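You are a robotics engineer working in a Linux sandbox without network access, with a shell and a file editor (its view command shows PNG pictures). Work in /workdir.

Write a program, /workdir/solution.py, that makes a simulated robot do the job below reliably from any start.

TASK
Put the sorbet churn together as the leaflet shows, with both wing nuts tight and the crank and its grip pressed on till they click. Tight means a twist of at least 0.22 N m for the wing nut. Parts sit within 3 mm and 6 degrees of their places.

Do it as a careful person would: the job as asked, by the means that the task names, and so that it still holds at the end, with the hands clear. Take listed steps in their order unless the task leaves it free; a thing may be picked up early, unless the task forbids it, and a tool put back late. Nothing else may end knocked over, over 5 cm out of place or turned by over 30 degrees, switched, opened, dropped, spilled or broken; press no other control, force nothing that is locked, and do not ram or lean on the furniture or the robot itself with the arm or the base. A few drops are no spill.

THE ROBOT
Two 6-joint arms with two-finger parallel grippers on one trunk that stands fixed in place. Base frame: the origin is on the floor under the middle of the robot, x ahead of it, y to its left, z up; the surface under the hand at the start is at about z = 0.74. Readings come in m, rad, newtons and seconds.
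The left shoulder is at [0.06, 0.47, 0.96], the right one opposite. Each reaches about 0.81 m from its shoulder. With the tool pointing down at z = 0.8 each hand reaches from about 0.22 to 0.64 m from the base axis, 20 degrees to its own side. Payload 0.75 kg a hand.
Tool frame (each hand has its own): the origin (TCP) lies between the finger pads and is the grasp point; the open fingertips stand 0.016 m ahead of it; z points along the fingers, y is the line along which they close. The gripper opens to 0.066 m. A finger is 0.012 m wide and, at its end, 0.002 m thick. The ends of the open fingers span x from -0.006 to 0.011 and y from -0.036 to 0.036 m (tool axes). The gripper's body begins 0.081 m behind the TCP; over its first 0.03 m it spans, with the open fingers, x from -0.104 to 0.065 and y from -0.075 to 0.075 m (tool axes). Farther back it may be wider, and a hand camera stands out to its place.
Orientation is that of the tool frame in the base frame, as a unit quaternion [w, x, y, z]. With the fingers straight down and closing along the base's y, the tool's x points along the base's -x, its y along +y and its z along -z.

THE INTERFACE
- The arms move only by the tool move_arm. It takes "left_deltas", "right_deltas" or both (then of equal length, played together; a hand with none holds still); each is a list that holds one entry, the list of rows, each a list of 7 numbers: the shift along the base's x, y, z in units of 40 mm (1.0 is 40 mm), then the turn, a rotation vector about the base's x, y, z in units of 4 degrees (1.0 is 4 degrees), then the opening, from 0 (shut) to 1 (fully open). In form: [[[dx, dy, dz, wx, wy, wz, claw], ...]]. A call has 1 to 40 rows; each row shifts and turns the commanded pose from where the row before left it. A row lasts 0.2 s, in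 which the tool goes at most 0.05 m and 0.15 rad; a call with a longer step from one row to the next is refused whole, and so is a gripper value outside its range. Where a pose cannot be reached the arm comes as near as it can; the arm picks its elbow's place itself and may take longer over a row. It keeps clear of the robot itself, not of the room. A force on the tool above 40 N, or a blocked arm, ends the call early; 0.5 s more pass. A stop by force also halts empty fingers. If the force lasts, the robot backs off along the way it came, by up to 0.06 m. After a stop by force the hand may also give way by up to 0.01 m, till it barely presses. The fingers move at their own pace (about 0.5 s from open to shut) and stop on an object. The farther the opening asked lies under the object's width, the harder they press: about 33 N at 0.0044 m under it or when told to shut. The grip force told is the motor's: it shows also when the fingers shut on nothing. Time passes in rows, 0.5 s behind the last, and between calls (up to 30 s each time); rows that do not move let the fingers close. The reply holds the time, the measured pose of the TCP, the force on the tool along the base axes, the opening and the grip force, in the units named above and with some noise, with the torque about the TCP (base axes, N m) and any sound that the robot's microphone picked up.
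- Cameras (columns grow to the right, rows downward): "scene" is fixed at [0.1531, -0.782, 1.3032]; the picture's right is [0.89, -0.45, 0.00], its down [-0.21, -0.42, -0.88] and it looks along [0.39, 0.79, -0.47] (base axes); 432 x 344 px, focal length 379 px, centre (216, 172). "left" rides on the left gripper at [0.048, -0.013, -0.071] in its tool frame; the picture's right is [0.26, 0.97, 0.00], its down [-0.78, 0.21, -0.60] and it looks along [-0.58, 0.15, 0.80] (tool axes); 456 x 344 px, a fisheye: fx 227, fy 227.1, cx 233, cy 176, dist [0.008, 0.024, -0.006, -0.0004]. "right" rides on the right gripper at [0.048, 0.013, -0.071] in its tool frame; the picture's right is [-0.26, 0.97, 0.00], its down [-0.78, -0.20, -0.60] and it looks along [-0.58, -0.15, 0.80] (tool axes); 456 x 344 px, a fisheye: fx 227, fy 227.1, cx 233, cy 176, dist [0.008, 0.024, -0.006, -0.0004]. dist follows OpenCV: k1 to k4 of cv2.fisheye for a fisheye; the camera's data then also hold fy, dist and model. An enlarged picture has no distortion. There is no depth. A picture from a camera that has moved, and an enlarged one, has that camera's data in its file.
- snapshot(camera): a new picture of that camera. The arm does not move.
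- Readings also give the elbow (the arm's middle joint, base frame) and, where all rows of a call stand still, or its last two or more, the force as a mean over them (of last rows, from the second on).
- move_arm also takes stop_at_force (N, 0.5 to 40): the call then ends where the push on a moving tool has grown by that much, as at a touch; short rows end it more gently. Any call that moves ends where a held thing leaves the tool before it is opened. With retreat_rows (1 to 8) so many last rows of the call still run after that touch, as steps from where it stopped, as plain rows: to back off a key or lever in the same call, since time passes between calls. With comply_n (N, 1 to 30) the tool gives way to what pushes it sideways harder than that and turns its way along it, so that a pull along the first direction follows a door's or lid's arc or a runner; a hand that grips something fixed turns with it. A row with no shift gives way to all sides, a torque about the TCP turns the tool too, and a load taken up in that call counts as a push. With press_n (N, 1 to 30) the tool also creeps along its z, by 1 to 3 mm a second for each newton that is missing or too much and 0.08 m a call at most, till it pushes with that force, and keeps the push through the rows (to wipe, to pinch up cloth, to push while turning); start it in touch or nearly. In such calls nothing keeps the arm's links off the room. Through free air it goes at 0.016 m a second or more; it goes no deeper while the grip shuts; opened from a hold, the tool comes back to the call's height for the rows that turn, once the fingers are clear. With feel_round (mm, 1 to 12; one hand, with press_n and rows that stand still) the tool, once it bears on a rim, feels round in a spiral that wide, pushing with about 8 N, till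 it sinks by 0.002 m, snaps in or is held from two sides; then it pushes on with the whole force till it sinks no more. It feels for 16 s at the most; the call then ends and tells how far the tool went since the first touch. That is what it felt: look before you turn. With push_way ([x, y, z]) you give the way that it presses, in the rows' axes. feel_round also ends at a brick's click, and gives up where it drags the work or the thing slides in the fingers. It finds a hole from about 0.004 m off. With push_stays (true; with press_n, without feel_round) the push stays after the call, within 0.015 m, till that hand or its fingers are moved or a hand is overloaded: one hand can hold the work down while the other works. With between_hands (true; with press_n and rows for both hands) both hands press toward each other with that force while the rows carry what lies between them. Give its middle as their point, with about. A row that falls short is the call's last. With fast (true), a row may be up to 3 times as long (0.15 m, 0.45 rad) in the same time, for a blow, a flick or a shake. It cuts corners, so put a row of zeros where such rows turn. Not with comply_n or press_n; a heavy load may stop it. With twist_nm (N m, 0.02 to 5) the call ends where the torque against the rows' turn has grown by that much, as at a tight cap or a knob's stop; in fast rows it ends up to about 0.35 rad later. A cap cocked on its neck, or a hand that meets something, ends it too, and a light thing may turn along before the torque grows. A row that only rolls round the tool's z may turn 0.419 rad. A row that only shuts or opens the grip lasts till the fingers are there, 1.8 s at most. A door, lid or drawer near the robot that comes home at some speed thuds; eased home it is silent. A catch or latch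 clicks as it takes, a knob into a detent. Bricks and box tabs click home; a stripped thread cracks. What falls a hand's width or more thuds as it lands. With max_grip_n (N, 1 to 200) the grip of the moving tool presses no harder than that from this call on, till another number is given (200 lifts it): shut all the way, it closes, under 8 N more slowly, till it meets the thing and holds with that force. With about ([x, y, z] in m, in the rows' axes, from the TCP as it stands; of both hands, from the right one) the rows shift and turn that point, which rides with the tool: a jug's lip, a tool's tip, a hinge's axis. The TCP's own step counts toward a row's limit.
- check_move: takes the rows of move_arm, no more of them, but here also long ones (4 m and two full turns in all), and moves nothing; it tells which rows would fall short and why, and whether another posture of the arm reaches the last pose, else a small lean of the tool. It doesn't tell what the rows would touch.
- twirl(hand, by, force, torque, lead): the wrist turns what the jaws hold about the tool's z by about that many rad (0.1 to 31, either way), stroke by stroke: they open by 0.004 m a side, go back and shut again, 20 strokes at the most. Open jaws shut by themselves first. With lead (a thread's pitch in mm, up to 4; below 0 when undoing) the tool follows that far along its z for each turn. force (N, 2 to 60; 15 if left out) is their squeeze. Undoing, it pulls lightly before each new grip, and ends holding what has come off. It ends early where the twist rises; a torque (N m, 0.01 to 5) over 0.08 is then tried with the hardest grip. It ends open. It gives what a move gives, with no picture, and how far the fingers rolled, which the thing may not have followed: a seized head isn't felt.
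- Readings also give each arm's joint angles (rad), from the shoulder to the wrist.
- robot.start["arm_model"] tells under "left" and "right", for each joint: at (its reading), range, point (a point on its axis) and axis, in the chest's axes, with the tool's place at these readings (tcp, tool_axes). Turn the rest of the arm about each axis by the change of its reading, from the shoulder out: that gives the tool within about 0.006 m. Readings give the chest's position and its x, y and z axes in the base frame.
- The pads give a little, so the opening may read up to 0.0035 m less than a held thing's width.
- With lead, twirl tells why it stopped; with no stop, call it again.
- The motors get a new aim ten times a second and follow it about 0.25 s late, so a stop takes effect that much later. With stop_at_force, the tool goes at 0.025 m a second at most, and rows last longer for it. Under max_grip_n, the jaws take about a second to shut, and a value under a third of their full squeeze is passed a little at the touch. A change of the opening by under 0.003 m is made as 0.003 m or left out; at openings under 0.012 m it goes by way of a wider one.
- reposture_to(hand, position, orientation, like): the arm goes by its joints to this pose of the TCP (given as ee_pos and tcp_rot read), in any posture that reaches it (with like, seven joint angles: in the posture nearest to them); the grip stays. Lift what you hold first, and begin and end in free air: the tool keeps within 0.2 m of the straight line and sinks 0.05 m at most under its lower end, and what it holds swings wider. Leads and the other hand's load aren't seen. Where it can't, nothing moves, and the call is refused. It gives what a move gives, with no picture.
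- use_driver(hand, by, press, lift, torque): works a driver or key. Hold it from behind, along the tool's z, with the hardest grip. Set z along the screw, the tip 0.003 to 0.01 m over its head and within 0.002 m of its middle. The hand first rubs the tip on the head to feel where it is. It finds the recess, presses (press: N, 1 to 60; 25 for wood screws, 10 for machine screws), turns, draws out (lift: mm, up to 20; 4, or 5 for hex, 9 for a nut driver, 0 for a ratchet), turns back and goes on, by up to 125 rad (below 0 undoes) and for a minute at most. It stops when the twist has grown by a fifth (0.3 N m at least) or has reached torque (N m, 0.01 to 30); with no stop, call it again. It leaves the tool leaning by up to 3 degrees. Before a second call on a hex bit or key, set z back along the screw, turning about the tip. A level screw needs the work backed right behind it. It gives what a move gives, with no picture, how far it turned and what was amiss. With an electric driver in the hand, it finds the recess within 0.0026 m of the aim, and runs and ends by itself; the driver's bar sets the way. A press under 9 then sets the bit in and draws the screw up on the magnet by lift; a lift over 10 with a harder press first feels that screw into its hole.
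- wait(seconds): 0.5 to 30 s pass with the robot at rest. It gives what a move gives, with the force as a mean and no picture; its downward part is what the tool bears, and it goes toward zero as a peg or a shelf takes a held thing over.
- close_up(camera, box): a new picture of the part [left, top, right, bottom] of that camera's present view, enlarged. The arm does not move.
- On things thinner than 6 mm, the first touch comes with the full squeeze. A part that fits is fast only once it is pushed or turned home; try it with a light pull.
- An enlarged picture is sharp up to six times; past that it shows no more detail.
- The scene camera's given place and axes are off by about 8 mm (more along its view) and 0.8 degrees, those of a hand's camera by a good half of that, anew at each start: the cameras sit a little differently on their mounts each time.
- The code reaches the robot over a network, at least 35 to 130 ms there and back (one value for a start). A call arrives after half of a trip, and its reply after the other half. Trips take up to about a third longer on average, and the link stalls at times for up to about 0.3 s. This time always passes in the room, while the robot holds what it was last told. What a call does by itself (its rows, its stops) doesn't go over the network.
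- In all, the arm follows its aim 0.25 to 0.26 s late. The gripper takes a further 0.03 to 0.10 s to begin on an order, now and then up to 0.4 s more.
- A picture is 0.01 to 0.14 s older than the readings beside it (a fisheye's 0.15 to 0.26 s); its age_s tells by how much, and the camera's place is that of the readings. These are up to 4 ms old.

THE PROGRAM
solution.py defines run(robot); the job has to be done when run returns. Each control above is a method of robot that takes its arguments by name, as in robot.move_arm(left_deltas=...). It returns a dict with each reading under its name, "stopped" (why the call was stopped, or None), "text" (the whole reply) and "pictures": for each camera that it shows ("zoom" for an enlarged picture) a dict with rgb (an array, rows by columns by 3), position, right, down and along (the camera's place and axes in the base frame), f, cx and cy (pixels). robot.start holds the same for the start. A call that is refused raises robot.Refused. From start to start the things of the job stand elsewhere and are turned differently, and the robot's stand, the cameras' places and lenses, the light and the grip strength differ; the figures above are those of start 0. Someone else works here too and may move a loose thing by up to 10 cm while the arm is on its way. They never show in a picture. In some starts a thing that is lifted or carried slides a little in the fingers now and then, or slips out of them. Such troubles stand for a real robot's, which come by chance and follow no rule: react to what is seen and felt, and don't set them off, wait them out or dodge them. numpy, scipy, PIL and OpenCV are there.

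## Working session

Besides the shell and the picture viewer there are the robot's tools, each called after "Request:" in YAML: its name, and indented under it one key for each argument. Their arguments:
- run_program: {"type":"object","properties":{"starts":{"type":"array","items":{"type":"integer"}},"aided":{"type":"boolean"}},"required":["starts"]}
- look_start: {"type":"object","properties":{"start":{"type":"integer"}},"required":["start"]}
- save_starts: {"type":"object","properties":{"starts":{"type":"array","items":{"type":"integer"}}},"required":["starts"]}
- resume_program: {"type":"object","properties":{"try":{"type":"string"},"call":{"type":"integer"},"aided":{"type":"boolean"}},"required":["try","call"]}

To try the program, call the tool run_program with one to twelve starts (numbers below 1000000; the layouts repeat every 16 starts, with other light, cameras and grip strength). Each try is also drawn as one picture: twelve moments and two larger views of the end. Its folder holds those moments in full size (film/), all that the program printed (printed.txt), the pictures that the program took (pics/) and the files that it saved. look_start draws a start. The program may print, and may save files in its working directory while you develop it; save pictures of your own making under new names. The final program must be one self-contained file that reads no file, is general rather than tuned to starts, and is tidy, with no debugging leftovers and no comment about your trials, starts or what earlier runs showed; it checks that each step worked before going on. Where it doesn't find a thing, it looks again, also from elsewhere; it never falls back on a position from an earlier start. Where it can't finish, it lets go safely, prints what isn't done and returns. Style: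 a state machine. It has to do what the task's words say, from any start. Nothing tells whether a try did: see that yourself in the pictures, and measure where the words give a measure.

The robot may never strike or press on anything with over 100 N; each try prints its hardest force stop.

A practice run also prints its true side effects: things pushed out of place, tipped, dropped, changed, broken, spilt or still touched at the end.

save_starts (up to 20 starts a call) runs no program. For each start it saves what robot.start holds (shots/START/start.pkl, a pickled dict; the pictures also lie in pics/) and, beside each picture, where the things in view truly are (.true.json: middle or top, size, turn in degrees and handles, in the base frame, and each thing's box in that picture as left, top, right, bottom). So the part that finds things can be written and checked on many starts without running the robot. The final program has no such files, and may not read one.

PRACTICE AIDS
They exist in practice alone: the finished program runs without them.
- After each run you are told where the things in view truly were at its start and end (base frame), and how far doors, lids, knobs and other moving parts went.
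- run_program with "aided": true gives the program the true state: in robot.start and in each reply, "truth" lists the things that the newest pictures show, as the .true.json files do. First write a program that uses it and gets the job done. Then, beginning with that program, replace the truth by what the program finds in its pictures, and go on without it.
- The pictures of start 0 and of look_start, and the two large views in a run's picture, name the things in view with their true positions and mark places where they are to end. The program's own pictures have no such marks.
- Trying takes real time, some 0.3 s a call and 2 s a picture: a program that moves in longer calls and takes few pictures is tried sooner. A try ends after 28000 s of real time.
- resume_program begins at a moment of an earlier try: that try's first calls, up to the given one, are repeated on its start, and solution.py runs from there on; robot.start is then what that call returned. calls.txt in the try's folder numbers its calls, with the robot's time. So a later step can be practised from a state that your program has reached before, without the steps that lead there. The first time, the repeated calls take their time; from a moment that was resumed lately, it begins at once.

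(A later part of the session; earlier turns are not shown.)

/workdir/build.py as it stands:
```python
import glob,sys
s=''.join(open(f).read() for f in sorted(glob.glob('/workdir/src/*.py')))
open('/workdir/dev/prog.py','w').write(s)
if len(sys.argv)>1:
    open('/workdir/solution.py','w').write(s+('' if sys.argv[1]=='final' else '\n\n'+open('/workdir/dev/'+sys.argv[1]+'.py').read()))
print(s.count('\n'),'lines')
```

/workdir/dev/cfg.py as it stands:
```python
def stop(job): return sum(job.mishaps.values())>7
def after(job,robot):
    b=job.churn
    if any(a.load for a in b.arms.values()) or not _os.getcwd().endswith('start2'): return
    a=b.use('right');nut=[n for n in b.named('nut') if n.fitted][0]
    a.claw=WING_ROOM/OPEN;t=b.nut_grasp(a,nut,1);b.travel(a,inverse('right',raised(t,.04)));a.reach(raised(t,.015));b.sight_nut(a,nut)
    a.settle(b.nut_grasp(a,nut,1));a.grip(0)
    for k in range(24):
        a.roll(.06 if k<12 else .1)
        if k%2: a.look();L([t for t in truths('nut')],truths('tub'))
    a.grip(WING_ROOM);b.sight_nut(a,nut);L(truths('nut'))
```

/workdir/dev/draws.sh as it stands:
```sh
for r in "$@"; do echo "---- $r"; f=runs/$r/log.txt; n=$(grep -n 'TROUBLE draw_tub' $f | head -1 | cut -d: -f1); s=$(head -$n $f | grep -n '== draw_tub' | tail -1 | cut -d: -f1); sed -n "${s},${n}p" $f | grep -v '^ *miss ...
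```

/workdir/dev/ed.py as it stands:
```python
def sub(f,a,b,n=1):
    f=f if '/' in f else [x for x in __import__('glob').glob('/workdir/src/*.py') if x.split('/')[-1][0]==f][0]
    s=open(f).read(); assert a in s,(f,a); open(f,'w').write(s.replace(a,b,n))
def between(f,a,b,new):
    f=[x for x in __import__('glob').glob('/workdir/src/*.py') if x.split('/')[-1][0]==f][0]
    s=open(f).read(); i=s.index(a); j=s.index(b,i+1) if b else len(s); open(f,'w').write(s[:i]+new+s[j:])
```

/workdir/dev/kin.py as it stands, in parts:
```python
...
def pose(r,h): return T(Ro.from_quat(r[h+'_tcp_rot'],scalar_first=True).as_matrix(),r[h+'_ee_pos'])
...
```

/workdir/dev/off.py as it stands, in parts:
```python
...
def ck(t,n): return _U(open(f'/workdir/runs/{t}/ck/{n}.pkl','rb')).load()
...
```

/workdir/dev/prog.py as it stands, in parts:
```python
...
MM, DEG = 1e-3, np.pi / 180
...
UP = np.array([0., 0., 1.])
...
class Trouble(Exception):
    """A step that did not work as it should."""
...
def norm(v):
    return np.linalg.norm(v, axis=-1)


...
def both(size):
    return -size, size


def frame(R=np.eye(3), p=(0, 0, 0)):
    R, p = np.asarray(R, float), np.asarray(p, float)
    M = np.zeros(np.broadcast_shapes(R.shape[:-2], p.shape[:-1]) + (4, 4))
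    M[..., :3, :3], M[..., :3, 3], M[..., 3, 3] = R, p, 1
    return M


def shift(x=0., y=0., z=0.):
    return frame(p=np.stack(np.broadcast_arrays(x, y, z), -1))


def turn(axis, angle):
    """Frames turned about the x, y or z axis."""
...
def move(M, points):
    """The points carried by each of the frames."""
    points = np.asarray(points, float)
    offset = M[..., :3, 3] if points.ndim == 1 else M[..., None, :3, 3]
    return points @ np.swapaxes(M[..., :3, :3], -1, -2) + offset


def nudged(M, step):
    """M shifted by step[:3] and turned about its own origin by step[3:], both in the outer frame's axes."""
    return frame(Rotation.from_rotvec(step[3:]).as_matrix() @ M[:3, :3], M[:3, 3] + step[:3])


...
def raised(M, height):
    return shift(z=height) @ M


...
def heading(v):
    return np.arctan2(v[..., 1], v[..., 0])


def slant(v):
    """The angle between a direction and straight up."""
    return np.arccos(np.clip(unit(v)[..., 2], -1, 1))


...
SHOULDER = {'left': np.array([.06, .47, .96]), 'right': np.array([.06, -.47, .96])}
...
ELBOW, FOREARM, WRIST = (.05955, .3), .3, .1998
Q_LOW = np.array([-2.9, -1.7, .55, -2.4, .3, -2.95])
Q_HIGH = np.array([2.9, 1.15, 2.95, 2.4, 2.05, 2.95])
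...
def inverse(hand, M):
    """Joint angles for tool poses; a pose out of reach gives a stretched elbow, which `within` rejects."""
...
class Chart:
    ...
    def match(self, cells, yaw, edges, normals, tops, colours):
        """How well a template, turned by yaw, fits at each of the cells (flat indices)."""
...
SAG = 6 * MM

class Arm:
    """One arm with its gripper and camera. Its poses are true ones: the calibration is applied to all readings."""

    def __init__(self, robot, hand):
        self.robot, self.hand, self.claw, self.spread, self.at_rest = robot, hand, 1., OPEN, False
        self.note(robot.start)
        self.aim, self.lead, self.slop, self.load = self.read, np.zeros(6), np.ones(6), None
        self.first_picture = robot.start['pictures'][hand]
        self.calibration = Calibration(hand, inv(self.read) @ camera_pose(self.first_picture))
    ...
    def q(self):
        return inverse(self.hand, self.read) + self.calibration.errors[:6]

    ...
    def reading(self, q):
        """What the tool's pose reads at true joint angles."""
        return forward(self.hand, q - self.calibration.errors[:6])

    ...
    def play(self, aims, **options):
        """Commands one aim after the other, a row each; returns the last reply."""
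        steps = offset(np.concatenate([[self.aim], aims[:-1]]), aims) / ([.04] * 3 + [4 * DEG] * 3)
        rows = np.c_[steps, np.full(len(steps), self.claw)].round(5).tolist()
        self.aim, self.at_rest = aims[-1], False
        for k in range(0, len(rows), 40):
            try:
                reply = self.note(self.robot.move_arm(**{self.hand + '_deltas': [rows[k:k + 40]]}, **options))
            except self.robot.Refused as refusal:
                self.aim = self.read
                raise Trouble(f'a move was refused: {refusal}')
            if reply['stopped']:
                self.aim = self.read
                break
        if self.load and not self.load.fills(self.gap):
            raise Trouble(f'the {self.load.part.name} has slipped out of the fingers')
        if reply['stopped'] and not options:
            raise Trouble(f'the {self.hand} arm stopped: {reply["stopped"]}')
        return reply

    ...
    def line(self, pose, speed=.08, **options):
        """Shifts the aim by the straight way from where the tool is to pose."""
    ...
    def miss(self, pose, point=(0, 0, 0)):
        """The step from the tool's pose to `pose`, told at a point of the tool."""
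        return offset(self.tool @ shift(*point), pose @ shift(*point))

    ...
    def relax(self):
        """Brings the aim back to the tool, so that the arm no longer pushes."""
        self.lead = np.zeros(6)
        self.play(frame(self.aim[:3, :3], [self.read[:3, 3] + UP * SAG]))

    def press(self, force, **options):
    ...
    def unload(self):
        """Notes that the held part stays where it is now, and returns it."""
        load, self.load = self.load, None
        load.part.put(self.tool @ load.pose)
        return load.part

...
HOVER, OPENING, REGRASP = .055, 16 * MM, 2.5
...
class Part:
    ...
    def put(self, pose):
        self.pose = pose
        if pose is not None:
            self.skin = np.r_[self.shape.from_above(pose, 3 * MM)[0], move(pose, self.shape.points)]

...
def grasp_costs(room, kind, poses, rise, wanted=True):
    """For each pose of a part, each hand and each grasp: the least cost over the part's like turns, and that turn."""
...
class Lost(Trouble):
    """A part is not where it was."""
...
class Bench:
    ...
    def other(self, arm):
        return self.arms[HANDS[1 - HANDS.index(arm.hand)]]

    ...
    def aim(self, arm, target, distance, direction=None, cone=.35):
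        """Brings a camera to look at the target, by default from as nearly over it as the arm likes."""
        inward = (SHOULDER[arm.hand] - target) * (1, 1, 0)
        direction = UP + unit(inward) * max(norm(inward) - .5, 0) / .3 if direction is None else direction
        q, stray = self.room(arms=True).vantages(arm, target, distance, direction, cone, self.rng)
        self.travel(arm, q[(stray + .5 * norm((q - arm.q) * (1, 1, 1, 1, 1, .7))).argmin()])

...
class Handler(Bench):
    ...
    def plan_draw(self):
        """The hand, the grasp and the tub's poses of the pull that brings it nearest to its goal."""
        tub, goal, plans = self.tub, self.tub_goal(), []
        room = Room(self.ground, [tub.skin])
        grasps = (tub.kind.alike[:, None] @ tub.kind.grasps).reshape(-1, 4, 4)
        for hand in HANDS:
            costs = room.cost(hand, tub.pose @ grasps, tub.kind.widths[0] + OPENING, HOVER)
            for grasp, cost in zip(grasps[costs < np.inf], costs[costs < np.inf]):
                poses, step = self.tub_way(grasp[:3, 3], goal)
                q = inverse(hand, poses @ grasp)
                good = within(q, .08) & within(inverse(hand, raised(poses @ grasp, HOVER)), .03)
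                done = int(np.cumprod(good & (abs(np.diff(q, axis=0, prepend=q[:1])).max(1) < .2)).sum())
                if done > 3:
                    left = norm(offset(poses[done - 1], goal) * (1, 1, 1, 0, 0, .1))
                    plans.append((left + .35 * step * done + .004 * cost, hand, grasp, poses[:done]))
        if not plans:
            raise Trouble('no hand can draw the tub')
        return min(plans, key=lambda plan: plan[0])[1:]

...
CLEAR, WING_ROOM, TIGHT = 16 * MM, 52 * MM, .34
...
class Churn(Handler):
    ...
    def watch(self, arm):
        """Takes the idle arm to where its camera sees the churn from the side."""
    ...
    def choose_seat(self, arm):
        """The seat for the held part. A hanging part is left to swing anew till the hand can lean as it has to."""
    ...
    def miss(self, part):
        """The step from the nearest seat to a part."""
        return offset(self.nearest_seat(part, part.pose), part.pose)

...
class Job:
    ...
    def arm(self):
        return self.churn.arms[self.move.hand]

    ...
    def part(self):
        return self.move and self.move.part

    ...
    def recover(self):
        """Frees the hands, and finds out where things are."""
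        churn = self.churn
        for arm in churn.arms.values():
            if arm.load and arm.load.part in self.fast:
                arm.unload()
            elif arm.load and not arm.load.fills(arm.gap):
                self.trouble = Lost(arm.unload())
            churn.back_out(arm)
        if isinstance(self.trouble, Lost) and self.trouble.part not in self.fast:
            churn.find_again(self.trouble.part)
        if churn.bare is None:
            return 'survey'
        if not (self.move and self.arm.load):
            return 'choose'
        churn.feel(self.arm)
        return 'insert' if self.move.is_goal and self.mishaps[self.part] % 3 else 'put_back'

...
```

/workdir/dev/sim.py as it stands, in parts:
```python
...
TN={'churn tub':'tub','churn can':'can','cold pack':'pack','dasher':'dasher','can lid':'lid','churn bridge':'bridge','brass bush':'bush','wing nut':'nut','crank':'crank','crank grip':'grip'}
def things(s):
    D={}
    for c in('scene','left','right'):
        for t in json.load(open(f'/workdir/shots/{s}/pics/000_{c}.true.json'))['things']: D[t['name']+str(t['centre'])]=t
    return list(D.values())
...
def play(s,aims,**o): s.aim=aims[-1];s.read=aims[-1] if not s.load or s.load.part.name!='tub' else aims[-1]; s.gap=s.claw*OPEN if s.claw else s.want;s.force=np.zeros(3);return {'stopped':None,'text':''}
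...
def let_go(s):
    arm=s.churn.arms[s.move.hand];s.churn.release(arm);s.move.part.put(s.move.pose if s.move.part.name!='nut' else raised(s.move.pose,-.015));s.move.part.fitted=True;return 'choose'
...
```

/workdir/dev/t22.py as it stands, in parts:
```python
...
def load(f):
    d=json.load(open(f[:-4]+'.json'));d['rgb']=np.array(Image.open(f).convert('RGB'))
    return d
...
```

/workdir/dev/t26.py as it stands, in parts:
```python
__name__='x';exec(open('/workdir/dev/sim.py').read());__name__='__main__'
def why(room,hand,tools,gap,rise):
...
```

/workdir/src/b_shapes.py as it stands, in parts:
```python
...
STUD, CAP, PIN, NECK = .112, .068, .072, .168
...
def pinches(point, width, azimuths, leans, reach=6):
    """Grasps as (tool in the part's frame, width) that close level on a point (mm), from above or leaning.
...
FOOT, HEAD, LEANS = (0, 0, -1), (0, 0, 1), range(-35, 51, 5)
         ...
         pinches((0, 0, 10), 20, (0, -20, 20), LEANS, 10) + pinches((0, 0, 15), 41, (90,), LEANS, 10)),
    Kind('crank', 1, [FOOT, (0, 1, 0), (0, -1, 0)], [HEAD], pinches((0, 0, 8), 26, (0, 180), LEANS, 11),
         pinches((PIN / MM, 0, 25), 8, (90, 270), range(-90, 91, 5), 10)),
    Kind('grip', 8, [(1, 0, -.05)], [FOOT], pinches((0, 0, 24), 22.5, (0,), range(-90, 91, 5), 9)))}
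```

```bash
cd /workdir; for r in 2 1 4 6; do echo $r $(stat -c '%w' runs/039_start$r/log.txt | cut -c12-19) $(stat -c '%y' runs/039_start$r/log.txt | cut -c12-19) $(ls runs/039_start$r/pics | grep -c png) $(grep '^==' runs/039_start$r/log.txt | tail -1); done; grep -A1 '^#21[2-9] \|^#22[0-6] \|^#24[0-2] ' runs/039_start2/log.txt | grep miss | sed 's/  */ /g' | cut -c1-150; N=14 sh dev/draws.sh 039_start1; cat dev/e4.py | head -30; grep -n 'def draw' -A22 runs/025_start2/solution.py 2>/dev/null | head -40; ls runs/025_start2
```

```text
2 19:49:42 20:08:05 93 == recover #387 cpu70
1 19:49:42 20:07:03 98 == recover #354 cpu70
4 19:49:41 20:01:08 78 == finish #233 cpu57
6 19:49:42 20:00:20 70 == finish #227 cpu40
 miss[-1.3 -0.4 10.1 -1.4 -0.9 -0.5] want[-0. -1.5 -1.1] got[ 0.1 -0. -2.1] lead[-0.1 0.9 0.4]>[-0.1 -0.9 -0.4]
 miss[ 1.3 0.5 -1.1 0.1 -0.5 -0.8] want[ 1.7 -0.1 0.1] got[ 1.7 -0.3 0.4] lead[-0.1 -0.9 -0.4]>[ 0.1 -0.9 0.4]
 miss[ 0.4 -0.1 -2.3 0.3 -0.1 -0.3] want[ 1.6 0.4 -0.7] got[ 1.5 0. -0.4] lead[ 0.1 -0.9 0.4]>[ 0.1 0.9 -0.4]
 miss[ 1. 1.9 -2.1 0.5 0. -0. ] want[ 1.6 0.4 -0.8] got[ 1.7 0.2 -0.7] lead[ 0.1 0.9 -0.4]>[ 0.1 0.9 -0.4]
 miss[ 2.6 2.1 -0.4 0.1 0.2 0.4] want[ 1.5 0.6 -1. ] got[ 1.9 0.4 -0.8] lead[ 0.1 0.9 -0.4]>[ 0.1 0.9 -0.4]
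 miss[ 8.5 9.8 -5.2 0.7 0.2 0.9] want[ 1.3 0.9 -1.5] got[ 2.6 0.6 -1.8] lead[ 0.1 0.9 -0.4]>[ 0.1 0.9 -0.4]
 miss[ 8.4 5.6 -1.7 0.3 0.1 1.2] want[ 0. 0.6 -1.1] got[ 0.9 0.3 -0.7] lead[ 0.1 0.9 -0.4]>[ 0.1 0.9 -0.4]
 miss[ 5.2 4.9 -0.7 0.6 -0.1 0.3] want[ 0.7 1.3 -2.4] got[ 1.3 1.2 -2.1] lead[ 0.1 0.9 -0.4]>[ 0.1 0.9 -0.4]
 miss[-1.4 -0. 1.2 0.1 0.5 0.2] want[ 0.4 1.4 -2.6] got[ 0.3 1.5 -2.4] lead[ 0.1 0.9 -0.4]>[ 0.1 0.9 -0.4]
 miss[ 1.9 1.7 0.9 0.1 -0.1 -0.2] want[ 1.3 1.7 -3.1] got[ 1.5 1.8 -3.1] lead[ 0.1 0.9 -0.4]>[ 0.1 0.9 -0.4]
 miss[ 3.4 1.7 -0.2 -0.1 -0.2 0.4] want[ 0.9 2.1 -3.9] got[ 1.2 2.1 -4. ] lead[ 0.1 0.9 -0.4]>[ 0.1 0.9 -0.4]
 miss[-6.7 -6.1 2.8 -0.6 0.4 -0.3] want[ 1.8 0.8 -1.4] got[ 1.1 0.9 -1.2] lead[ 0.1 0.9 -0.4]>[ 0.1 1. -0.4]
 miss[-10.7 -7.7 0.5 -0.3 0.6 -0.7] want[ 1.5 0.2 -0.4] got[ 0.5 0.2 -0.2] lead[ 0.1 1. -0.4]>[ 0.1 1. -0.4]
 miss[-9.7 -7.5 1.1 -0.4 0.6 -0.7] want[ 1.4 0.1 -0.1] got[0.5 0.1 0.1] lead[ 0.1 1. -0.4]>[ 0.1 1. -0.4]
 miss[-10.9 -8.4 -0.1 -0.3 0.4 -0.8] want[ 1.4 0.1 -0.1] got[ 0.2 -0. 0. ] lead[ 0.1 1. -0.4]>[ 0.1 1. -0.4]
 miss[-4. -0.2 0. -0.3 0.2 0.4] want[ 1.5 0. -0.1] got[ 1.1 0.4 -0.7] lead[ 0.1 1. -0.4]>[ 0.1 1. -0.4]
 miss[ 5.7 3.7 -0. -0.1 0.1 0.7] want[ 1.5 0.2 -0.3] got[ 2.2 0.5 -1. ] lead[ 0.1 1. -0.4]>[ 0.1 1. -0.4]
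 miss[ 5. 1.1 0.2 0.4 -0.8 -2.1] want[ 1.1 3.9 -7.3] got[ 1.7 4.1 -7.8] lead[ 0.1 1. -0.4]>[ 0.1 1. -0.4]
---- 039_start1
#258 t358 l n1 d[-13.3 -5.5 -0.4] p[486.3 -57.7 883.6] F[22.9 -16.8 -8.3] T0.07 q-0.04 gap10.5 
#259 t358 l n1 d[-12.3 -7.4 -0.2] p[477.5 -63.7 883.3] F[21.9 -15.6 -7.3] T0.09 q0.02 gap10.5 
#260 t359 l n1 d[-12.3 -7.3 -0.2] p[467.8 -70.6 882.9] F[17.1 -11.2 -8.0] T0.13 q0.08 gap10.5 
#261 t360 l n1 d[-12.4 -7. -0.2] p[453.7 -80.5 882.7] F[18.8 -13.9 -8.6] T0.16 q0.12 gap10.5 
#262 t361 l n1 d[-12.6 -7. -0.2] p[441.2 -88.3 882.6] F[17.2 -15.6 -6.1] T0.2 q0.17 gap10.5 
#263 t362 l n1 d[-12.8 -6.6 -0.8] p[431.6 -93.9 881.7] F[12.9 -4.1 -9.2] T0.01 q0.21 gap10.5 
#264 t363 l n1 d[-11.7 -8.6 0.1] p[413. -104.7 882.7] F[3.9 7.8 -8.0] T0.0 q0.28 gap10.5 
#265 t364 l n1 d[-12.7 -6.6 -19.5] p[407.3 -109. 882.5] F[-0.8 19.2 -2.1] T-0.4 q0.33 gap10.9 
#266 t365 l n1 d[-11.9 -8. -0.3] p[400.6 -115.2 880.6] F[-2.4 24.0 -0.7] T-0.05 q0.36 gap10.5 
#267 t366 l n1 d[-12.4 -7.1 -0.2] p[382.8 -127.3 880.5] F[-0.4 17.7 1.8] T0.13 q0.42 gap10.5 
#268 t367 l n1 d[-12.5 -6.9 -0.3] p[380.1 -129.6 879.8] F[-1.5 23.9 0.1] T-0.05 q0.45 gap10.5 
#269 t368 l n1 d[-12.7 -6.3 -0.2] p[366.5 -138.7 879.5] F[-0.7 23.1 0.3] T-0.25 q0.48 gap10.5 
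#270 t368 l n1 d[-13.4 -4.5 22.1] p[352.5 -144.9 879.9] F[18.3 -21.2 -7.3] T-0.04 q0.49 gap10.5 
 TROUBLE draw_tub a was refused: row 1 steps farther than a row can; nothing moved
exec(open('/workdir/dev/hook.py').read())
def run(robot):
    robot,job=begin(robot)
    b=Churn(robot);a=b.arms['right'];b.park(b.arms['left'])
    def rolls(tag,n,gain,step=.41):
        print(tag)
        for k in range(n):
            p=a.read;q=a.q;ang=np.pi*(-1)**k;a.roll(ang,step)
            d=(a.read[:3,2]-p[:3,2])
            print('  ',(a.read-p)[:3,3]/MM,d[:2]/DEG,(a.q-q)[:5]/DEG,'belief',fmt(offset(a.read,a.aim))[3:])
            a.aim=nudged(a.aim,np.r_[0,0,0,gain*np.cross(a.read[:3,2],d/2)])
    def go(x,y,z):
        q=inverse('right',shift(x,y,z)@DOWN);q[5]=-.3;t=forward('right',q)
        b.travel(a,inverse('right',raised(t,.03)));a.reach(raised(t,.01));a.settle(t)
    go(.28,-.04,.96);rolls('exact',2,0);rolls('slow',2,0,.14);rolls('learn',8,1);go(.45,-.15,.99);rolls('other',4,1)
1522:    def draw(self, hand, grasp, poses):
1523-        """Draws the tub along in short steps, lifting a little so that it does not tip."""
1524-        arm, tub = self.use(hand), self.tub
1525-        self.take(arm, tub, grasp, tub.kind.widths[0])
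1526-        arm.line(raised(arm.tool, .018))
1527-        marks = list(poses @ grasp)
1528-        for _ in range(110):
1529-            step = arm.miss(marks[0]) * (1, 1, 0, 0, 0, 1)
1530-            length = norm(step * (1, 1, 1, .1, .1, .1))
1531-            if length > (.014 if len(marks) > 1 else .006):
1532-                arm.line(nudged(arm.tool, step * min(1, .014 / length)))
1533-            elif len(marks) > 1:
1534-                marks.pop(0)
1535-            else:
1536-                break
1537-        arm.relax()
1538-        self.release(arm)
1539-        self.find_tub(arm)
1540-
1541-    def find_tub(self, arm):
1542-        """Measures the tub anew; what is fitted in it has gone along."""
1543-        tub, before = self.tub, self.tub.pose
1544-        near = flat(before)
--
1838:    def draw_tub(self):
1839-        plan = self.churn.plan_draw()
1840-        self.churn.reserve(*plan[1:])
1841-        parts = self.churn.in_the_way()
1842-        if parts:
1843-            wide = [part for part in parts if part.name in ('can', 'lid')]
1844-            moves = [self.churn.plan(part, early=True) for part in wide]
1845-            if all(move.cost == np.inf for move in moves):
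1846-                moves += [self.churn.plan(part, early=True) for part in parts if part not in wide]
1847-            return self.begin(moves)
1848-        self.churn.draw(*plan)
1849-        return 'choose'
1850-
1851-    def pick(self):
1852-        move = self.move
1853-        self.churn.pick(self.churn.use(move.hand, move.part.middle), move.part, move.grasp, move.width, self.churn.lift(move.part))
calls.txt
ck
film
film.png
fits
log.txt
map.png
pics
printed.txt
solution.py
```

```bash
cd /workdir; cat > dev/t41.py <<'EOF'
import re,sys,numpy as np
np.set_printoptions(precision=0,suppress=True)
for run,a,b in (('039_start2',211,243),('039_start1',225,271)):
    tot=None
    for l in open(f'runs/{run}/log.txt'):
        m=re.match(r'#(\d+) .* d\[(.*?)\] p\[(.*?)\] F\[(.*?)\].*gap([\d.]+)',l)
        if m and a<=int(m[1])<b:
            d,p,F=[np.array(x.replace(',',' ').split(),float) for x in m.groups()[1:4]]
            if tot is None or float(m[5])>20: tot=p-d
            tot=tot+d;r=p[:2]-(60,470);u=r/np.linalg.norm(r);t=np.array([-u[1],u[0]]);o=tot-p
            print(m[1],'r%.0f'%np.linalg.norm(r),np.array([o[:2]@u,o[:2]@t,o[2]]),np.array([F[:2]@u,F[:2]@t,F[2]]),end=' | ')
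    print('\n')
EOF
python3 dev/t41.py; grep -n '^#2[3-4][0-9]' runs/039_start4/log.txt | cut -c1-130 | head; grep '^#22[1-9]' runs/039_start4/log.txt | cut -c1-130
```

```text
211 r533 [0. 0. 0.] [-6. -0.  4.] | 212 r534 [ 4. -0. 30.] [  1.  -0. -19.] | 213 r540 [ 3. -1. 26.] [ 18.   4. -11.] | 214 r549 [ 6. -1. 14.] [-18.  -3.  -4.] | 215 r558 [ 5.  1. 11.] [-22.  -3.  -3.] | 216 r568 [ 5.  4. 11.] [-21.  -3.  -2.] | 217 r580 [ 3. 17.  6.] [-15.  -5.   2.] | 218 r587 [ 3. 27.  4.] [-23.  -7.   3.] | 219 r598 [ 2. 34.  3.] [-23.  -9.   3.] | 220 r609 [ 2. 33.  4.] [-22.  -8.   2.] | 221 r621 [ 0. 35.  4.] [-22.  -8.   3.] | 222 r631 [-1. 39.  3.] [-23.  -8.   0.] | 223 r635 [-0. 30.  5.] [-12.  -5.   1.] | 224 r636 [-1. 16.  6.] [-10.  -4.  -1.] | 225 r636 [-0.  4.  7.] [-20.  -2.  -1.] | 226 r636 [ -1. -10.   6.] [-20.   1.  -3.] | 227 r636 [ -1. -23.   6.] [-21.   4.  -3.] | 228 r635 [ -1. -37.   7.] [-11.   7.  -2.] | 229 r635 [ -0. -50.   7.] [-18.   7.  -3.] | 230 r637 [ -1. -54.   7.] [-11.   8.  -1.] | 231 r637 [ -2. -56.  13.] [ 7.  9. -4.] | 232 r636 [ -4. -57.  16.] [22.  8. -3.] | 233 r635 [ -4. -57.  15.] [20.  8. -2.] | 234 r635 [  2. -40.  10.] [-21.   6.  -4.] | 235 r638 [ -0. -45.   1.] [-23.   7.   3.] | 236 r638 [ -2. -57.   1.] [-12.   9.   2.] | 237 r638 [ -3. -51.   3.] [-2.  8.  0.] | 238 r641 [ -2. -59.   0.] [-20.  10.   2.] | 239 r643 [ -3. -61.   1.] [-19.   9.   0.] | 240 r644 [ -4. -65.   1.] [-19.  11.   0.] | 241 r645 [ -3. -58.   1.] [-20.   9.   1.] | 242 r655 [ -1. -53.   0.] [-26.   8.   3.] | 

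225 r572 [0. 0. 0.] [2. 1. 5.] | 228 r584 [-0.  0.  0.] [11.  3. -1.] | 229 r582 [0. 0. 0.] [1. 1. 4.] | 230 r583 [0. 0. 0.] [ 2. -1.  4.] | 231 r586 [0. 0. 0.] [ 1. -0.  2.] | 232 r583 [0. 0. 0.] [21.  4. -3.] | 233 r583 [-0.  0.  0.] [19.  3. -0.] | 234 r580 [ 5.  1. 24.] [  3.   1. -14.] | 235 r585 [ 6. -3. 20.] [ 27.   9. -12.] | 236 r592 [ 5. -2. 17.] [24.  8. -9.] | 237 r598 [ 4. -2. 15.] [17.  6. -7.] | 238 r605 [ 3. -0. 14.] [17.  4. -7.] | 239 r611 [ 3.  1. 13.] [17.  4. -7.] | 240 r620 [ 3.  6. 14.] [15.  3. -7.] | 241 r629 [ 5. 10.  8.] [-8. -1. -4.] | 242 r638 [ 5. 17. -3.] [-25.  -6.   1.] | 243 r648 [ 5. 25. -4.] [-25.  -7.   1.] | 244 r660 [ 4. 33. -4.] [-26.  -7.   3.] | 245 r671 [ 3. 40. -5.] [-25.  -8.   2.] | 246 r683 [ 1. 39. -4.] [-22.  -6.   1.] | 247 r683 [-0. 32.  2.] [15. -4. -2.] | 248 r684 [-0. 17. 13.] [29. -0. -7.] | 249 r684 [-0.  3. 20.] [ 29.   1. -13.] | 250 r681 [ -0. -11.  15.] [32.  5. -9.] | 251 r681 [  2. -24.   5.] [-8.  2. -7.] | 252 r684 [  0. -37.  -3.] [-18.   6.  -2.] | 253 r684 [ -2. -49.  -3.] [3. 8. 0.] | 254 r684 [ -2. -62.   3.] [ 3.  8. -4.] | 255 r684 [ -1. -61.  12.] [ 6.  7. -6.] | 256 r685 [ -2. -62.  15.] [18.  9. -8.] | 257 r682 [ -1. -53.  16.] [27.  8. -8.] | 258 r678 [ -0. -51.  15.] [27.  7. -8.] | 259 r678 [ -0. -55.  15.] [26.  8. -7.] | 260 r677 [ -1. -57.  15.] [19.  7. -8.] | 261 r677 [ -1. -54.  15.] [22.  7. -9.] | 262 r676 [ -0. -54.  15.] [23.  5. -6.] | 263 r675 [ -0. -57.  15.] [11.  9. -9.] | 264 r674 [  3. -50.  14.] [-5.  7. -8.] | 265 r675 [  2. -57.  -5.] [-17.   9.  -2.] | 266 r677 [  2. -62.  -4.] [-22.  10.  -1.] | 267 r679 [  2. -55.  -4.] [-16.   8.   2.] | 268 r680 [  2. -66.  -3.] [-22.  10.   0.] | 269 r682 [  1. -64.  -3.] [-21.  10.   0.] | 270 r681 [  1. -62.  18.] [27.  7. -7.] | 

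#221 t304 move r  n2 d[ 1.   1.5 31.7] p[400.7  64.9 894.7] F[-7.5, -9.0, -14.4] T0.34 q-0.84 gap10.5 ['stops so far: 1, the harde
#222 t305 wait r {'seconds': 0.5} n1 d[0 0 0] p[400.8  64.8 894.9] F[-6.7, -9.4, -13.3] T0.31 q-0.84 gap10.5 ['stops so far: 1, th
#224 t306 move r  n2 d[-1.  -0.1 26.2] p[401.2  63.9 909.7] F[-3.1, -5.0, -18.4] T0.02 q-0.78 gap11.2 ['stops so far: 1, the harde
#225 t307 wait r {'seconds': 0.5} n1 d[0 0 0] p[401.2  63.9 910.2] F[-3.2, -5.3, -17.1] T-0.01 q-0.78 gap11.2 ['stops so far: 1, t
#227 t309 move r  n2 d[-1.  -0.2 26.8] p[401.6  64.3 933.6] F[-7.3, -9.2, -19.9] T-0.04 q-0.72 gap13.3 ['stops so far: 1, the hard
#228 t310 wait r {'seconds': 0.5} n1 d[0 0 0] p[401.6  64.7 935.3] F[-10.3, -13.0, -18.2] T-0.13 q-0.72 gap13.3 ['stops so far: 1,
```

```bash
cd /workdir; cat dev/sim.py dev/simall.sh; cat > dev/t42.py <<'EOF'
exec(open('/workdir/dev/off.py').read())
for run,n in (('039_start4',209),('039_start6',183)):
    job=ck(run,n);b=job.churn;hand,grasp,poses=b.plan_draw();q=inverse(hand,poses@grasp)
    print(run,hand,np.round(q[::3,2]*100).astype(int),slant(-grasp[:3,2])/DEG,grasp[:3,3]/MM)
EOF
python3 dev/t42.py
```

```text
# planning-only simulation on the 16 layouts
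exec(open('/workdir/dev/off.py').read())
import json,time,traceback
TN={'churn tub':'tub','churn can':'can','cold pack':'pack','dasher':'dasher','can lid':'lid','churn bridge':'bridge','brass bush':'bush','wing nut':'nut','crank':'crank','crank grip':'grip'}
def things(s):
    D={}
    for c in('scene','left','right'):
        for t in json.load(open(f'/workdir/shots/{s}/pics/000_{c}.true.json'))['things']: D[t['name']+str(t['centre'])]=t
    return list(D.values())
class Rb:
    def __init__(s,n): s.start=pickle.load(open(f'/workdir/shots/{n}/start.pkl','rb'))
def play(s,aims,**o): s.aim=aims[-1];s.read=aims[-1] if not s.load or s.load.part.name!='tub' else aims[-1]; s.gap=s.claw*OPEN if s.claw else s.want;s.force=np.zeros(3);return {'stopped':None,'text':''}
Arm.play=play
_take=Handler.take
def take(s,arm,part,grasp,width): arm.want=width;_take(s,arm,part,grasp,width)
Handler.take=take
Handler.sight=lambda *a,**k:None
Handler.feel=lambda *a,**k:None
Churn.gauge_load=lambda *a,**k:None
def draw_(s,hand,grasp,poses):
    arm=s.use(hand);s.take(arm,s.tub,grasp,.011);arm.play(poses[-1:]@grasp);s.release(arm);s.tub.put(poses[-1]);s.aim(arm,s.tub.middle,.3,np.array([-.4,-.4*SIDE[hand],1]));LOG.append(f'draw{hand[0]}{len(poses)}')
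Handler.draw=draw_
def build(n,rng):
    job=Job(Rb(n));b=job.churn
    for t in things(n):
        nm=TN.get(t['name'])
        if not nm: continue
        K=KINDS[nm];y=t['yaw']*DEG;rest=K.usual[0]
        if nm=='crank': rest=K.usual[rng.integers(1,3)] if t['tilt']>45 else K.usual[0]
        if nm=='pack': y-=np.pi/2
        if nm=='dasher': y+=-np.pi/2-heading(rest[:,2])
        if nm in('grip','crank'): y=rng.uniform(0,7)
        P=turn('z',y)@rest;m=move(P,K.shape.middle);P=shift(t['centre'][0]-m[0],t['centre'][1]-m[1],TABLE)@P
        [p for p in b.named(nm) if p.pose is None][0].put(P)
    fp=np.concatenate([p.skin for p in b.standing()]);b.front=fp[:,0].min()-.02;x,y=np.moveaxis(Room.PLACES,-1,0)
    far=max(fp[fp[:,1]<-.03,0].max()+.02,b.front+.42)
    un=np.uint8(((abs(x-b.front-.2)<.115)&(abs(y-min(-.555,fp[:,1].min()-.125))<.1))|((x>far)&(abs(y+.2)<.24))|(x>b.front+.56)|(y<-.72))
    b.ground=b.with_robot(TABLE-.002+un*np.minimum(.02+1.6*cv2.distanceTransform(un,cv2.DIST_L2,3)*Room.STEP,.27))
    b.bare=(un==0)&(x>b.front)&(y<fp[:,1].max()+.02)
    for p in b.missing(): p.fitted=True;p.put(shift(5,5,0))
    b.parts=[p for p in b.parts if not p.fitted]
    job.state='choose';return job
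def let_go(s):
    arm=s.churn.arms[s.move.hand];s.churn.release(arm);s.move.part.put(s.move.pose if s.move.part.name!='nut' else raised(s.move.pose,-.015));s.move.part.fitted=True;return 'choose'
def ins(s):
    arm=s.churn.arms[s.move.hand];c=s.churn;c.watch(c.other(arm));c.travel(arm,inverse(arm.hand,raised(s.move.pose@inv(arm.load.pose),SEATS[s.move.part.name].rise*MM)));arm.line(s.move.pose@inv(arm.load.pose));return let_go(s)
Job.insert=ins
if __name__=='__main__':
  for n in ([int(a) for a in sys.argv[1:]] or range(16)):
    job=build(n%16,np.random.default_rng(n));LOG=[];t=time.process_time()
    try:
        for _ in range(150):
            if not job.state: break
            if job.state=='pick':
                m=job.move;LOG.append(f"{m.part.name[:2]}{m.hand[0].upper()}{slant(-(m.part.pose@m.grasp)[:3,2])/DEG:.0f}{'>' if m.is_goal else '_'}{slant(-(m.pose@m.grasp)[:3,2])/DEG:.0f}")
            job.state=getattr(job,job.state)()
    except Exception as e:
        LOG.append('!!'+job.state+' '+repr(e))
        if not isinstance(e,Trouble): traceback.print_exc()
    print(n,f'{time.process_time()-t:.0f}s',' '.join(LOG),flush=True)
cd /workdir; o=${1:-0}
(python3 dev/sim.py $(seq $o $((o+7))) > v/s1.txt 2>&1 &  python3 dev/sim.py $(seq $((o+8)) $((o+15))) > v/s2.txt 2>&1; wait); cat v/s1.txt v/s2.txt | cut -c1-330
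039_start4 right [103 110 112 111 107  98 111 126 139 151 162 172 182 185] 30.000000000099224 [ 13.4  90.1 136.9]
039_start6 right [113 128 140 148 153 155 153 148 157 168 179 189 198 200] 40.00000000006828 [ 33.8  84.6 136.1]
```

```bash
cd /workdir; cat > /tmp/e.py <<'EOF'
exec(open('/workdir/dev/ed.py').read())
sub('d',"""        self.lead = np.zeros(6)
        self.play(frame(self.aim[:3, :3], [self.read[:3, 3] + UP * SAG]))
""","""        self.lead = np.zeros(6)
        self.play(frame(self.aim[:3, :3], np.linspace(self.aim[:3, 3], self.read[:3, 3] + UP * SAG, 6)))
""")
sub('d',"""            raise Trouble(f'the {self.hand} arm stopped: {reply["stopped"]}')""","""            raise Stop(f'the {self.hand} arm stopped: {reply["stopped"]}')""")
sub('d',"""class Arm:""","""class Stop(Trouble):
    \"\"\"The robot has ended a move early.\"\"\"


class Arm:""")
sub('g',"""                    plans.append((left + .35 * step * done + .004 * cost, hand, grasp, poses[:done]))""",
"""                    stretch = max(1.2 - q[:done, 2].min(), 0)
                    plans.append((left + .35 * step * done + .004 * cost + .12 * stretch, hand, grasp, poses[:done]))""")
between('g',"        arm.line(raised(arm.tool, .018))\n","        arm.relax()","""        marks, lift, stops = list(poses @ grasp), .016, 0
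        for _ in range(110):
            step = arm.miss(marks[0]) * (1, 1, 0, 0, 0, 1)
            length = norm(step * (1, 1, 1, .1, .1, .1))
            if length < (.014 if len(marks) > 1 else .006):
                marks.pop(0)
            else:
                try:
                    arm.line(raised(arm.tool, lift) if lift else nudged(arm.tool, step * min(1, .014 / length)), .033)
                    lift = 0
                except Stop:
                    lift, stops = .016 + SAG, stops + 1
            if not marks or stops > 4:
                break
""")
sub('i',"""            if arm.load and arm.load.part in self.fast:
                arm.unload()
""","""            if arm.load and arm.load.part is churn.tub:
                self.trouble = Lost(arm.unload())
                arm.relax()
            elif arm.load and arm.load.part in self.fast:
                arm.unload()
""")
s=open('/workdir/dev/sim.py').read()
s=s.replace("SEATS[s.move.part.name].rise*MM","SEATS[s.move.part.name].entry*MM+CLEAR").replace("c.watch(c.other(arm));c.travel","s.move=s.move._replace(pose=c.choose_seat(arm));c.watch(c.other(arm));c.travel")
s=s.replace("s.move.pose if s.move.part.name!='nut' else raised(s.move.pose,-.015)","s.move.pose").replace("LOG.append(f'draw{hand[0]}{len(poses)}')","LOG.append(f'draw{hand[0]}{len(poses)}e{inverse(hand,poses@grasp)[:,2].min():.2f}')")
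s=s.replace("if not job.state: break","if job.state=='finish': break").replace("s.move.part.fitted=True;return","s.move.part.fitted=True;s.move.part.name=='crank' and s.move.part.put(SQ(s.churn,s.move.part.pose));return")
s=s.replace("def let_go(s):","def SQ(c,P): return min((frame(turn('z',heading(c.tub.pose[:,0])+a)[:3,:3],P[:3,3]) for a in both(np.pi/2)),key=lambda M:norm(move(M,(PIN,0,0))-SHOULDER['right']))\ndef let_go(s):")
open('/workdir/dev/sim.py','w').write(s)
EOF
python3 /tmp/e.py; python3 build.py e2; timeout 570 sh dev/simall.sh
```

```text
2155 lines
0 6s caR0_0 liR20_20 paR0_0 paR20_20 !!draw_tub Trouble('the fingers did not get to the tub')
1 13s caR0_0 liR35_35 paR0_0 paR20_20 paL0_0 drawl34e0.72 drawr40e1.46 caR0>0 paR10>10 paR10>10 paR30>30 !!insert Trouble('the right arm has no clear way')
2 17s caR0_0 paR0_0 paR0_0 !!pick Trouble('the fingers did not get to the pack')
3 3s caR0_0 paR0_0 !!pick Trouble('the fingers did not get to the pack')
4 2s caR0_0 liR0_0 !!pick Trouble('the fingers did not get to the lid')
5 5s caR10_10 paR10_10 !!pick Trouble('the fingers did not get to the pack')
6 12s caR0_0 liR5_5 paR0_0 paR0_0 drawr40e1.26 caR0>0 paR0>0 paR0>0 paR20>20 paR30>30 daL1>90 !!pick Trouble('the fingers did not get to the dasher')
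7 10s paR0_0 paR10_10 !!draw_tub Trouble('the fingers did not get to the tub')
8 6s caR0_0 paR0_0 !!pick Trouble('the fingers did not get to the pack')
9 13s caR0_0 liR5_5 paR10_10 paL0_0 drawl36e0.78 caR0>0 paR0>0 paR0>0 !!pick Trouble('the fingers did not get to the pack')
10 8s caR0_0 paR0_0 paR10_10 drawr16e0.86 !!draw_tub Trouble('the fingers did not get to the tub')
11 7s paR0_0 paR0_0 !!pick Trouble('the fingers did not get to the pack')
12 19s caR0_0 liR0_0 paR0_0 nuR0_0 drawr40e1.11 caR0>0 paR0>0 paR0>0 paR20>20 paL0_0 paR20>20 daL1>90 liR0>0 brL30>30 buR5>5 nuR0>0 nuR0>0 !!choose Trouble('no hand can move the crank')
13 19s caR0_0 paR0_0 paR20_20 paL0_0 !!draw_tub Trouble('the fingers did not get to the tub')
14 13s caR0_0 paR0_0 paR0_0 drawr40e1.22 caR0>0 paR0>0 paR0>0 paR20>20 paR20>20 daL5>95 !!pick Trouble('the fingers did not get to the dasher')
15 2s caR0_0 !!draw_tub Trouble('the fingers did not get to the tub')
```

```bash
cd /workdir; python3 - <<'EOF'
s=open('/workdir/dev/sim.py').read()
s=s.replace("Arm.play=play","Arm.play=play\nArm.follow=lambda s,path,speed,**o: s.play(s.reading(path[-1:]))\nArm.is_free=lambda s:None\nArm.spin=lambda s,a:None")
open('/workdir/dev/sim.py','w').write(s)
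EOF
timeout 570 sh dev/simall.sh
```

```text
0 12s caR0_0 liR20_20 paR0_0 paR20_20 drawl40e0.76 caR0>0 paR10>10 paR10>10 paL40>40 paR40>40 daL1>90 liR20>20 brL40>40 buR10>10 nuR0>0 nuR20_20 nuR0>0 !!choose Trouble('no hand can move the crank')
1 12s caR0_0 liR35_35 paR0_0 paR20_20 paL0_0 drawl34e0.72 drawr40e1.46 caR0>0 paR10>10 paR10>10 paR30>30 !!insert Trouble('the right arm has no clear way')
2 36s caR0_0 paR0_0 paR0_0 paR10_10 drawl40e1.13 caR0>0 paR0>0 paR0>0 paR20>20 paL20>20 daL1>90 liR10>10 brL30>30 buR0>0 nuR0>0 nuR0_0 nuR0>0 crR30_60 crR5>5 grR3_3 grR42>45
3 9s caR0_0 paR0_0 drawr40e1.22 caR0>0 paR0>0 paR0>0 paR20>20 paL30>30 daL1>90 liR5>5 brL30>30 buR20>20 nuR0>0 nuR0>0 !!choose Trouble('no hand can move the crank')
4 26s caR0_0 liR0_0 paR0_0 nuR0_0 paR20_20 drawr40e0.96 caR0>0 paR0>0 paR0>0 paR20>20 paL0_0 paR20>20 daL1>90 liR0>0 brL30>30 buR0>0 nuR0>0 nuR0>0 crR0>0 grR3_3 grR47>40
5 13s caR10_10 paR10_10 paL0_0 drawl40e0.79 caR10>10 paR10>10 paR10>10 paR30>30 paR40>40 daL1>90 liR35>35 brL35>35 buR10>10 nuR0>0 !!choose Trouble('no hand can move the nut')
6 12s caR0_0 liR5_5 paR0_0 paR0_0 drawr40e1.26 caR0>0 paR0>0 paR0>0 paR20>20 paR30>30 daL1>90 liR5>5 brL30>30 buR5>5 nuR0>0 nuR0>0 crR0>0 grR47>40
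7 15s paR0_0 paR10_10 drawr40e1.20 caR0>0 paR0>0 paR0>0 paR20>20 paR20>20 daL1>90 liR0>0 brL30>30 buR0>0 nuR0>0 nuR0>0 crR45_45 crR0>0 grR42>45
8 14s caR0_0 paR0_0 paL0_0 drawr40e1.18 caR0>0 paR0>0 paR0>0 paR20>20 paL30>30 daL1>90 liR5>5 brL30>30 buR5>5 nuR0>0 nuR0>0 crR0>0 grR47>40
9 18s caR0_0 liR5_5 paR10_10 paL0_0 drawl36e0.78 caR0>0 paR0>0 paR0>0 paR20>20 paL20>20 daL1>90 liR5>5 brL25>25 buR0>0 nuR0>0 nuR0>0 !!choose Trouble('no hand can move the crank')
10 15s caR0_0 paR0_0 paR10_10 drawr16e0.86 drawr40e1.21 caR0>0 paR0>0 paR0>0 paR20>20 paR20>20 daL1>90 liR15>15 brL30>30 buR0>0 nuR0>0 nuR20_20 nuR0>0 crR0>0 grR37>50
11 20s paR0_0 paR0_0 drawr40e1.17 caR0>0 paR0>0 paR0>0 paR20>20 paR20>20 daL1>90 liR10>10 brL30>30 buR10>10 nuR0>0 nuR0>0 crR0>0 grR3_3 grR47>40
12 18s caR0_0 liR0_0 paR0_0 nuR0_0 drawr40e1.11 caR0>0 paR0>0 paR0>0 paR20>20 paL0_0 paR20>20 daL1>90 liR0>0 brL30>30 buR5>5 nuR0>0 nuR0>0 !!choose Trouble('no hand can move the crank')
13 27s caR0_0 paR0_0 paR20_20 paL0_0 drawl35e0.76 drawr40e1.63 caR0>0 paR0>0 paR0>0 paR20>20 paL0_0 paR20>20 daL1>90 liR30>30 brL0_0 brL35>35 buR15>15 nuR0>0 nuR0>0 crR15>15 grR52>35
14 16s caR0_0 paR0_0 paR0_0 drawr40e1.22 caR0>0 paR0>0 paR0>0 paR20>20 paR20>20 daL5>95 liR0>0 brL30>30 buR10>10 nuR0>0 nuR0>0 !!choose Trouble('no hand can move the crank')
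15 8s caR0_0 drawr40e1.25 caR0>0 paR0>0 paR0>0 paR20>20 paR40>40 daL5>95 liR0>0 brL30>30 buR0>0 nuR0>0 nuR0>0 !!choose Trouble('no hand can move the crank')
```

```bash
cd /workdir; cat > /tmp/e.py <<'EOF'
exec(open('/workdir/dev/ed.py').read())
between('e',"        places, waste = stops()\n","    total = take + first","""        places, waste = stops()
        for wanted in (np.isfinite(take) | np.isfinite(direct), True):
            via, via_turns = grasp_costs(stop_room, kind, places, HOVER, wanted)
            onward = direct
            for _ in range(3):
                stopping = via + (REGRASP + waste + (via + onward).min((1, 2)))[:, None, None]
                onward = np.minimum(direct, stopping.min(0, initial=np.inf))
            if (take + stopping).min(initial=np.inf) < 4 * REGRASP:
                break
        poses, first, turns = np.r_[goals, places], np.r_[first, stopping], np.r_[turns, via_turns]
""")
EOF
python3 /tmp/e.py; python3 build.py e2; python3 - <<'EOF'
exec(open('/workdir/dev/sim.py').read().split("if __name__")[0])
for n in range(16):
    T=things(n);print(n,' '.join(f"{TN[t['name']]}({t['centre'][0]*1000:.0f},{t['centre'][1]*1000:.0f},{t['yaw']:.0f}{'L' if t['tilt']>45 else ''})" for t in T if TN.get(t['name']) in('tub','nut','crank','grip','bush')))
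EOF
python3 dev/sim.py 0 3 9 > v/s1.txt & python3 dev/sim.py 12 14 15 >v/s2.txt; wait; cat v/s1.txt v/s2.txt | sed 's/ ca.*buR/ /'
```

```text
2158 lines
0 tub(607,59,-90) bush(583,-392,-132) nut(672,-357,-75) nut(379,-322,75) crank(584,-261,-126L) grip(472,-304,-129L)
1 tub(615,96,-97) bush(459,-293,-2) nut(693,-382,-94) nut(389,-337,-79) crank(544,-301,-90) grip(607,-380,-95L)
2 tub(518,66,-89) bush(361,-305,-2) nut(487,-384,-166) nut(551,-277,4) crank(477,-333,179L) grip(618,-351,-83L)
3 tub(568,-32,-86) bush(680,-354,119) nut(365,-422,-112) nut(466,-480,33) crank(584,-411,-28L) grip(704,-425,-11L)
4 tub(496,68,-83) bush(382,-369,-75) nut(294,-171,8) nut(313,-259,-74) crank(513,-321,-88) grip(294,-334,-5L)
5 tub(613,40,-70) bush(582,-436,-101) nut(771,-319,-172) nut(503,-437,-111) crank(569,-358,-96) grip(395,-379,169L)
6 tub(498,36,-103) bush(301,-321,-84) nut(349,-441,-51) nut(364,-361,-131) crank(464,-373,-79) grip(548,-374,156L)
7 tub(508,-69,-6) bush(594,-509,5) nut(378,-538,-123) nut(297,-542,128) crank(464,-436,-121L) grip(282,-440,164L)
8 tub(485,5,-98) bush(346,-497,-11) nut(581,-462,-29) nut(506,-487,132) crank(497,-390,-75) grip(378,-433,-133L)
9 tub(500,110,-81) bush(535,-303,-83) nut(594,-394,52) nut(603,-332,-84) crank(438,-338,-80L) grip(347,-352,-172L)
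10 tub(576,-40,-173) bush(472,-475,-59) nut(687,-405,-58) nut(359,-394,-105) crank(557,-426,-90) grip(433,-381,168L)
11 tub(551,-45,-98) bush(651,-432,159) nut(626,-527,-86) nut(470,-546,72) crank(479,-473,-83) grip(385,-446,-167L)
12 tub(448,64,-89) bush(329,-365,50) nut(543,-325,-56) nut(250,-87,-166) crank(424,-409,-24L) grip(534,-447,-45L)
13 tub(539,152,-84) bush(420,-239,167) nut(375,-308,99) nut(468,-334,179) crank(505,-263,-84) grip(347,-245,-152L)
14 tub(465,32,-99) bush(289,-400,-90) nut(312,-343,-7) nut(401,-444,105) crank(495,-411,15L) grip(221,-349,-178L)
15 tub(464,-52,2) bush(555,-491,-95) nut(346,-471,132) nut(271,-485,108) crank(469,-446,55L) grip(227,-414,-140L)
0 14s 10>10 nuR0>0 nuR20_20 nuR0>0 !!choose Trouble('no hand can move the crank')
3 14s 20>20 nuR0>0 nuR0>0 crR0_0 crR45_45 crR0>0 !!choose Trouble('no hand can move the grip')
9 21s 0>0 nuR0>0 nuR0>0 crR0_0 crR40_50 crR0>0 grR42>45
12 26s 5>5 nuR0>0 nuR0>0 crR0_0 crR45_45 crR0>0 grR47>40
14 23s 10>10 nuR0>0 nuR0>0 crR0_0 crR45_45 crR0>0 grR37>50
15 16s 0>0 nuR0>0 nuR0>0 crR0_0 crR45_45 crR0>0 !!choose Trouble('no hand can move the grip')
```

```bash
cd /workdir; cat > /tmp/e.py <<'EOF'
exec(open('/workdir/dev/ed.py').read())
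sub('a',"Q_LOW = np.array([-2.9, -1.7, .55, -2.4, .3, -2.95])","Q_LOW = np.array([-2.9, -1.7, .55, -2.4, .2, -2.95])")
sub('b',"""pinches((0, 0, 24), 22.5, (0,), range(-90, 91, 5), 9)))}""","""pinches((0, 0, 24), 22.5, (0,), range(-90, 91, 5), 9),
         [(shift(z=27.5 * MM) @ turn('x', np.pi / 2) @ turn('z', a) @ grasp, width) for a in (0, np.pi)
          for grasp, width in pinches((0, 0, 0), 55, (0,), range(-20, 25, 5), 11)]))}""")
sub('b',"""pinches((0, 0, 8), 26, (0, 180), LEANS, 11),
         pinches((PIN / MM, 0, 25), 8, (90, 270), range(-90, 91, 5), 10)),""","""pinches((0, 0, 8), 26, (0, 180), LEANS, 11),
         pinches((PIN / MM, 0, 25), 8, (90, 270), range(-135, 136, 5), 10)
         + [(shift(z=8.2 * MM) @ turn('x', a * np.pi / 2) @ turn('z', b) @ grasp, width) for a in both(1) for b in (0, np.pi)
            for grasp, width in pinches((0, 0, 0), 16.5, (0,), LEANS, 9)]),""")
EOF
python3 /tmp/e.py; python3 build.py e2; python3 dev/sim.py 0 3 5 > v/s1.txt & python3 dev/sim.py 1 15 16 >v/s2.txt; wait; cat v/s1.txt v/s2.txt | sed 's/ ca.*buR/ /'
```

```text
2162 lines
0 24s 10>10 nuR0>0 nuR20_20 nuR0>0 crR0_0 crR40_50 crR10>10 grR2_2 grR47>40
3 23s 20>20 nuR0>0 nuR0>0 crR0_0 crR45_45 crR0>0 grR35_10 grR47>40
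5 13s 10>10 nuR0>0 !!choose Trouble('no hand can move the nut')
1 10s caR0_0 liR35_35 paR0_0 paR20_20 paL0_0 drawl34e0.72 drawr40e1.46 caR0>0 paR10>10 paR10>10 paR30>30 !!insert Trouble('the right arm has no clear way')
15 20s 0>0 nuR0>0 nuR0>0 crR0_0 crR45_45 crR0>0 grR15_15 grR42>45
16 23s 10>10 nuR0>0 nuR20_20 nuR0>0 crR10_10 crR45_45 crR5>5 grR17>70
```

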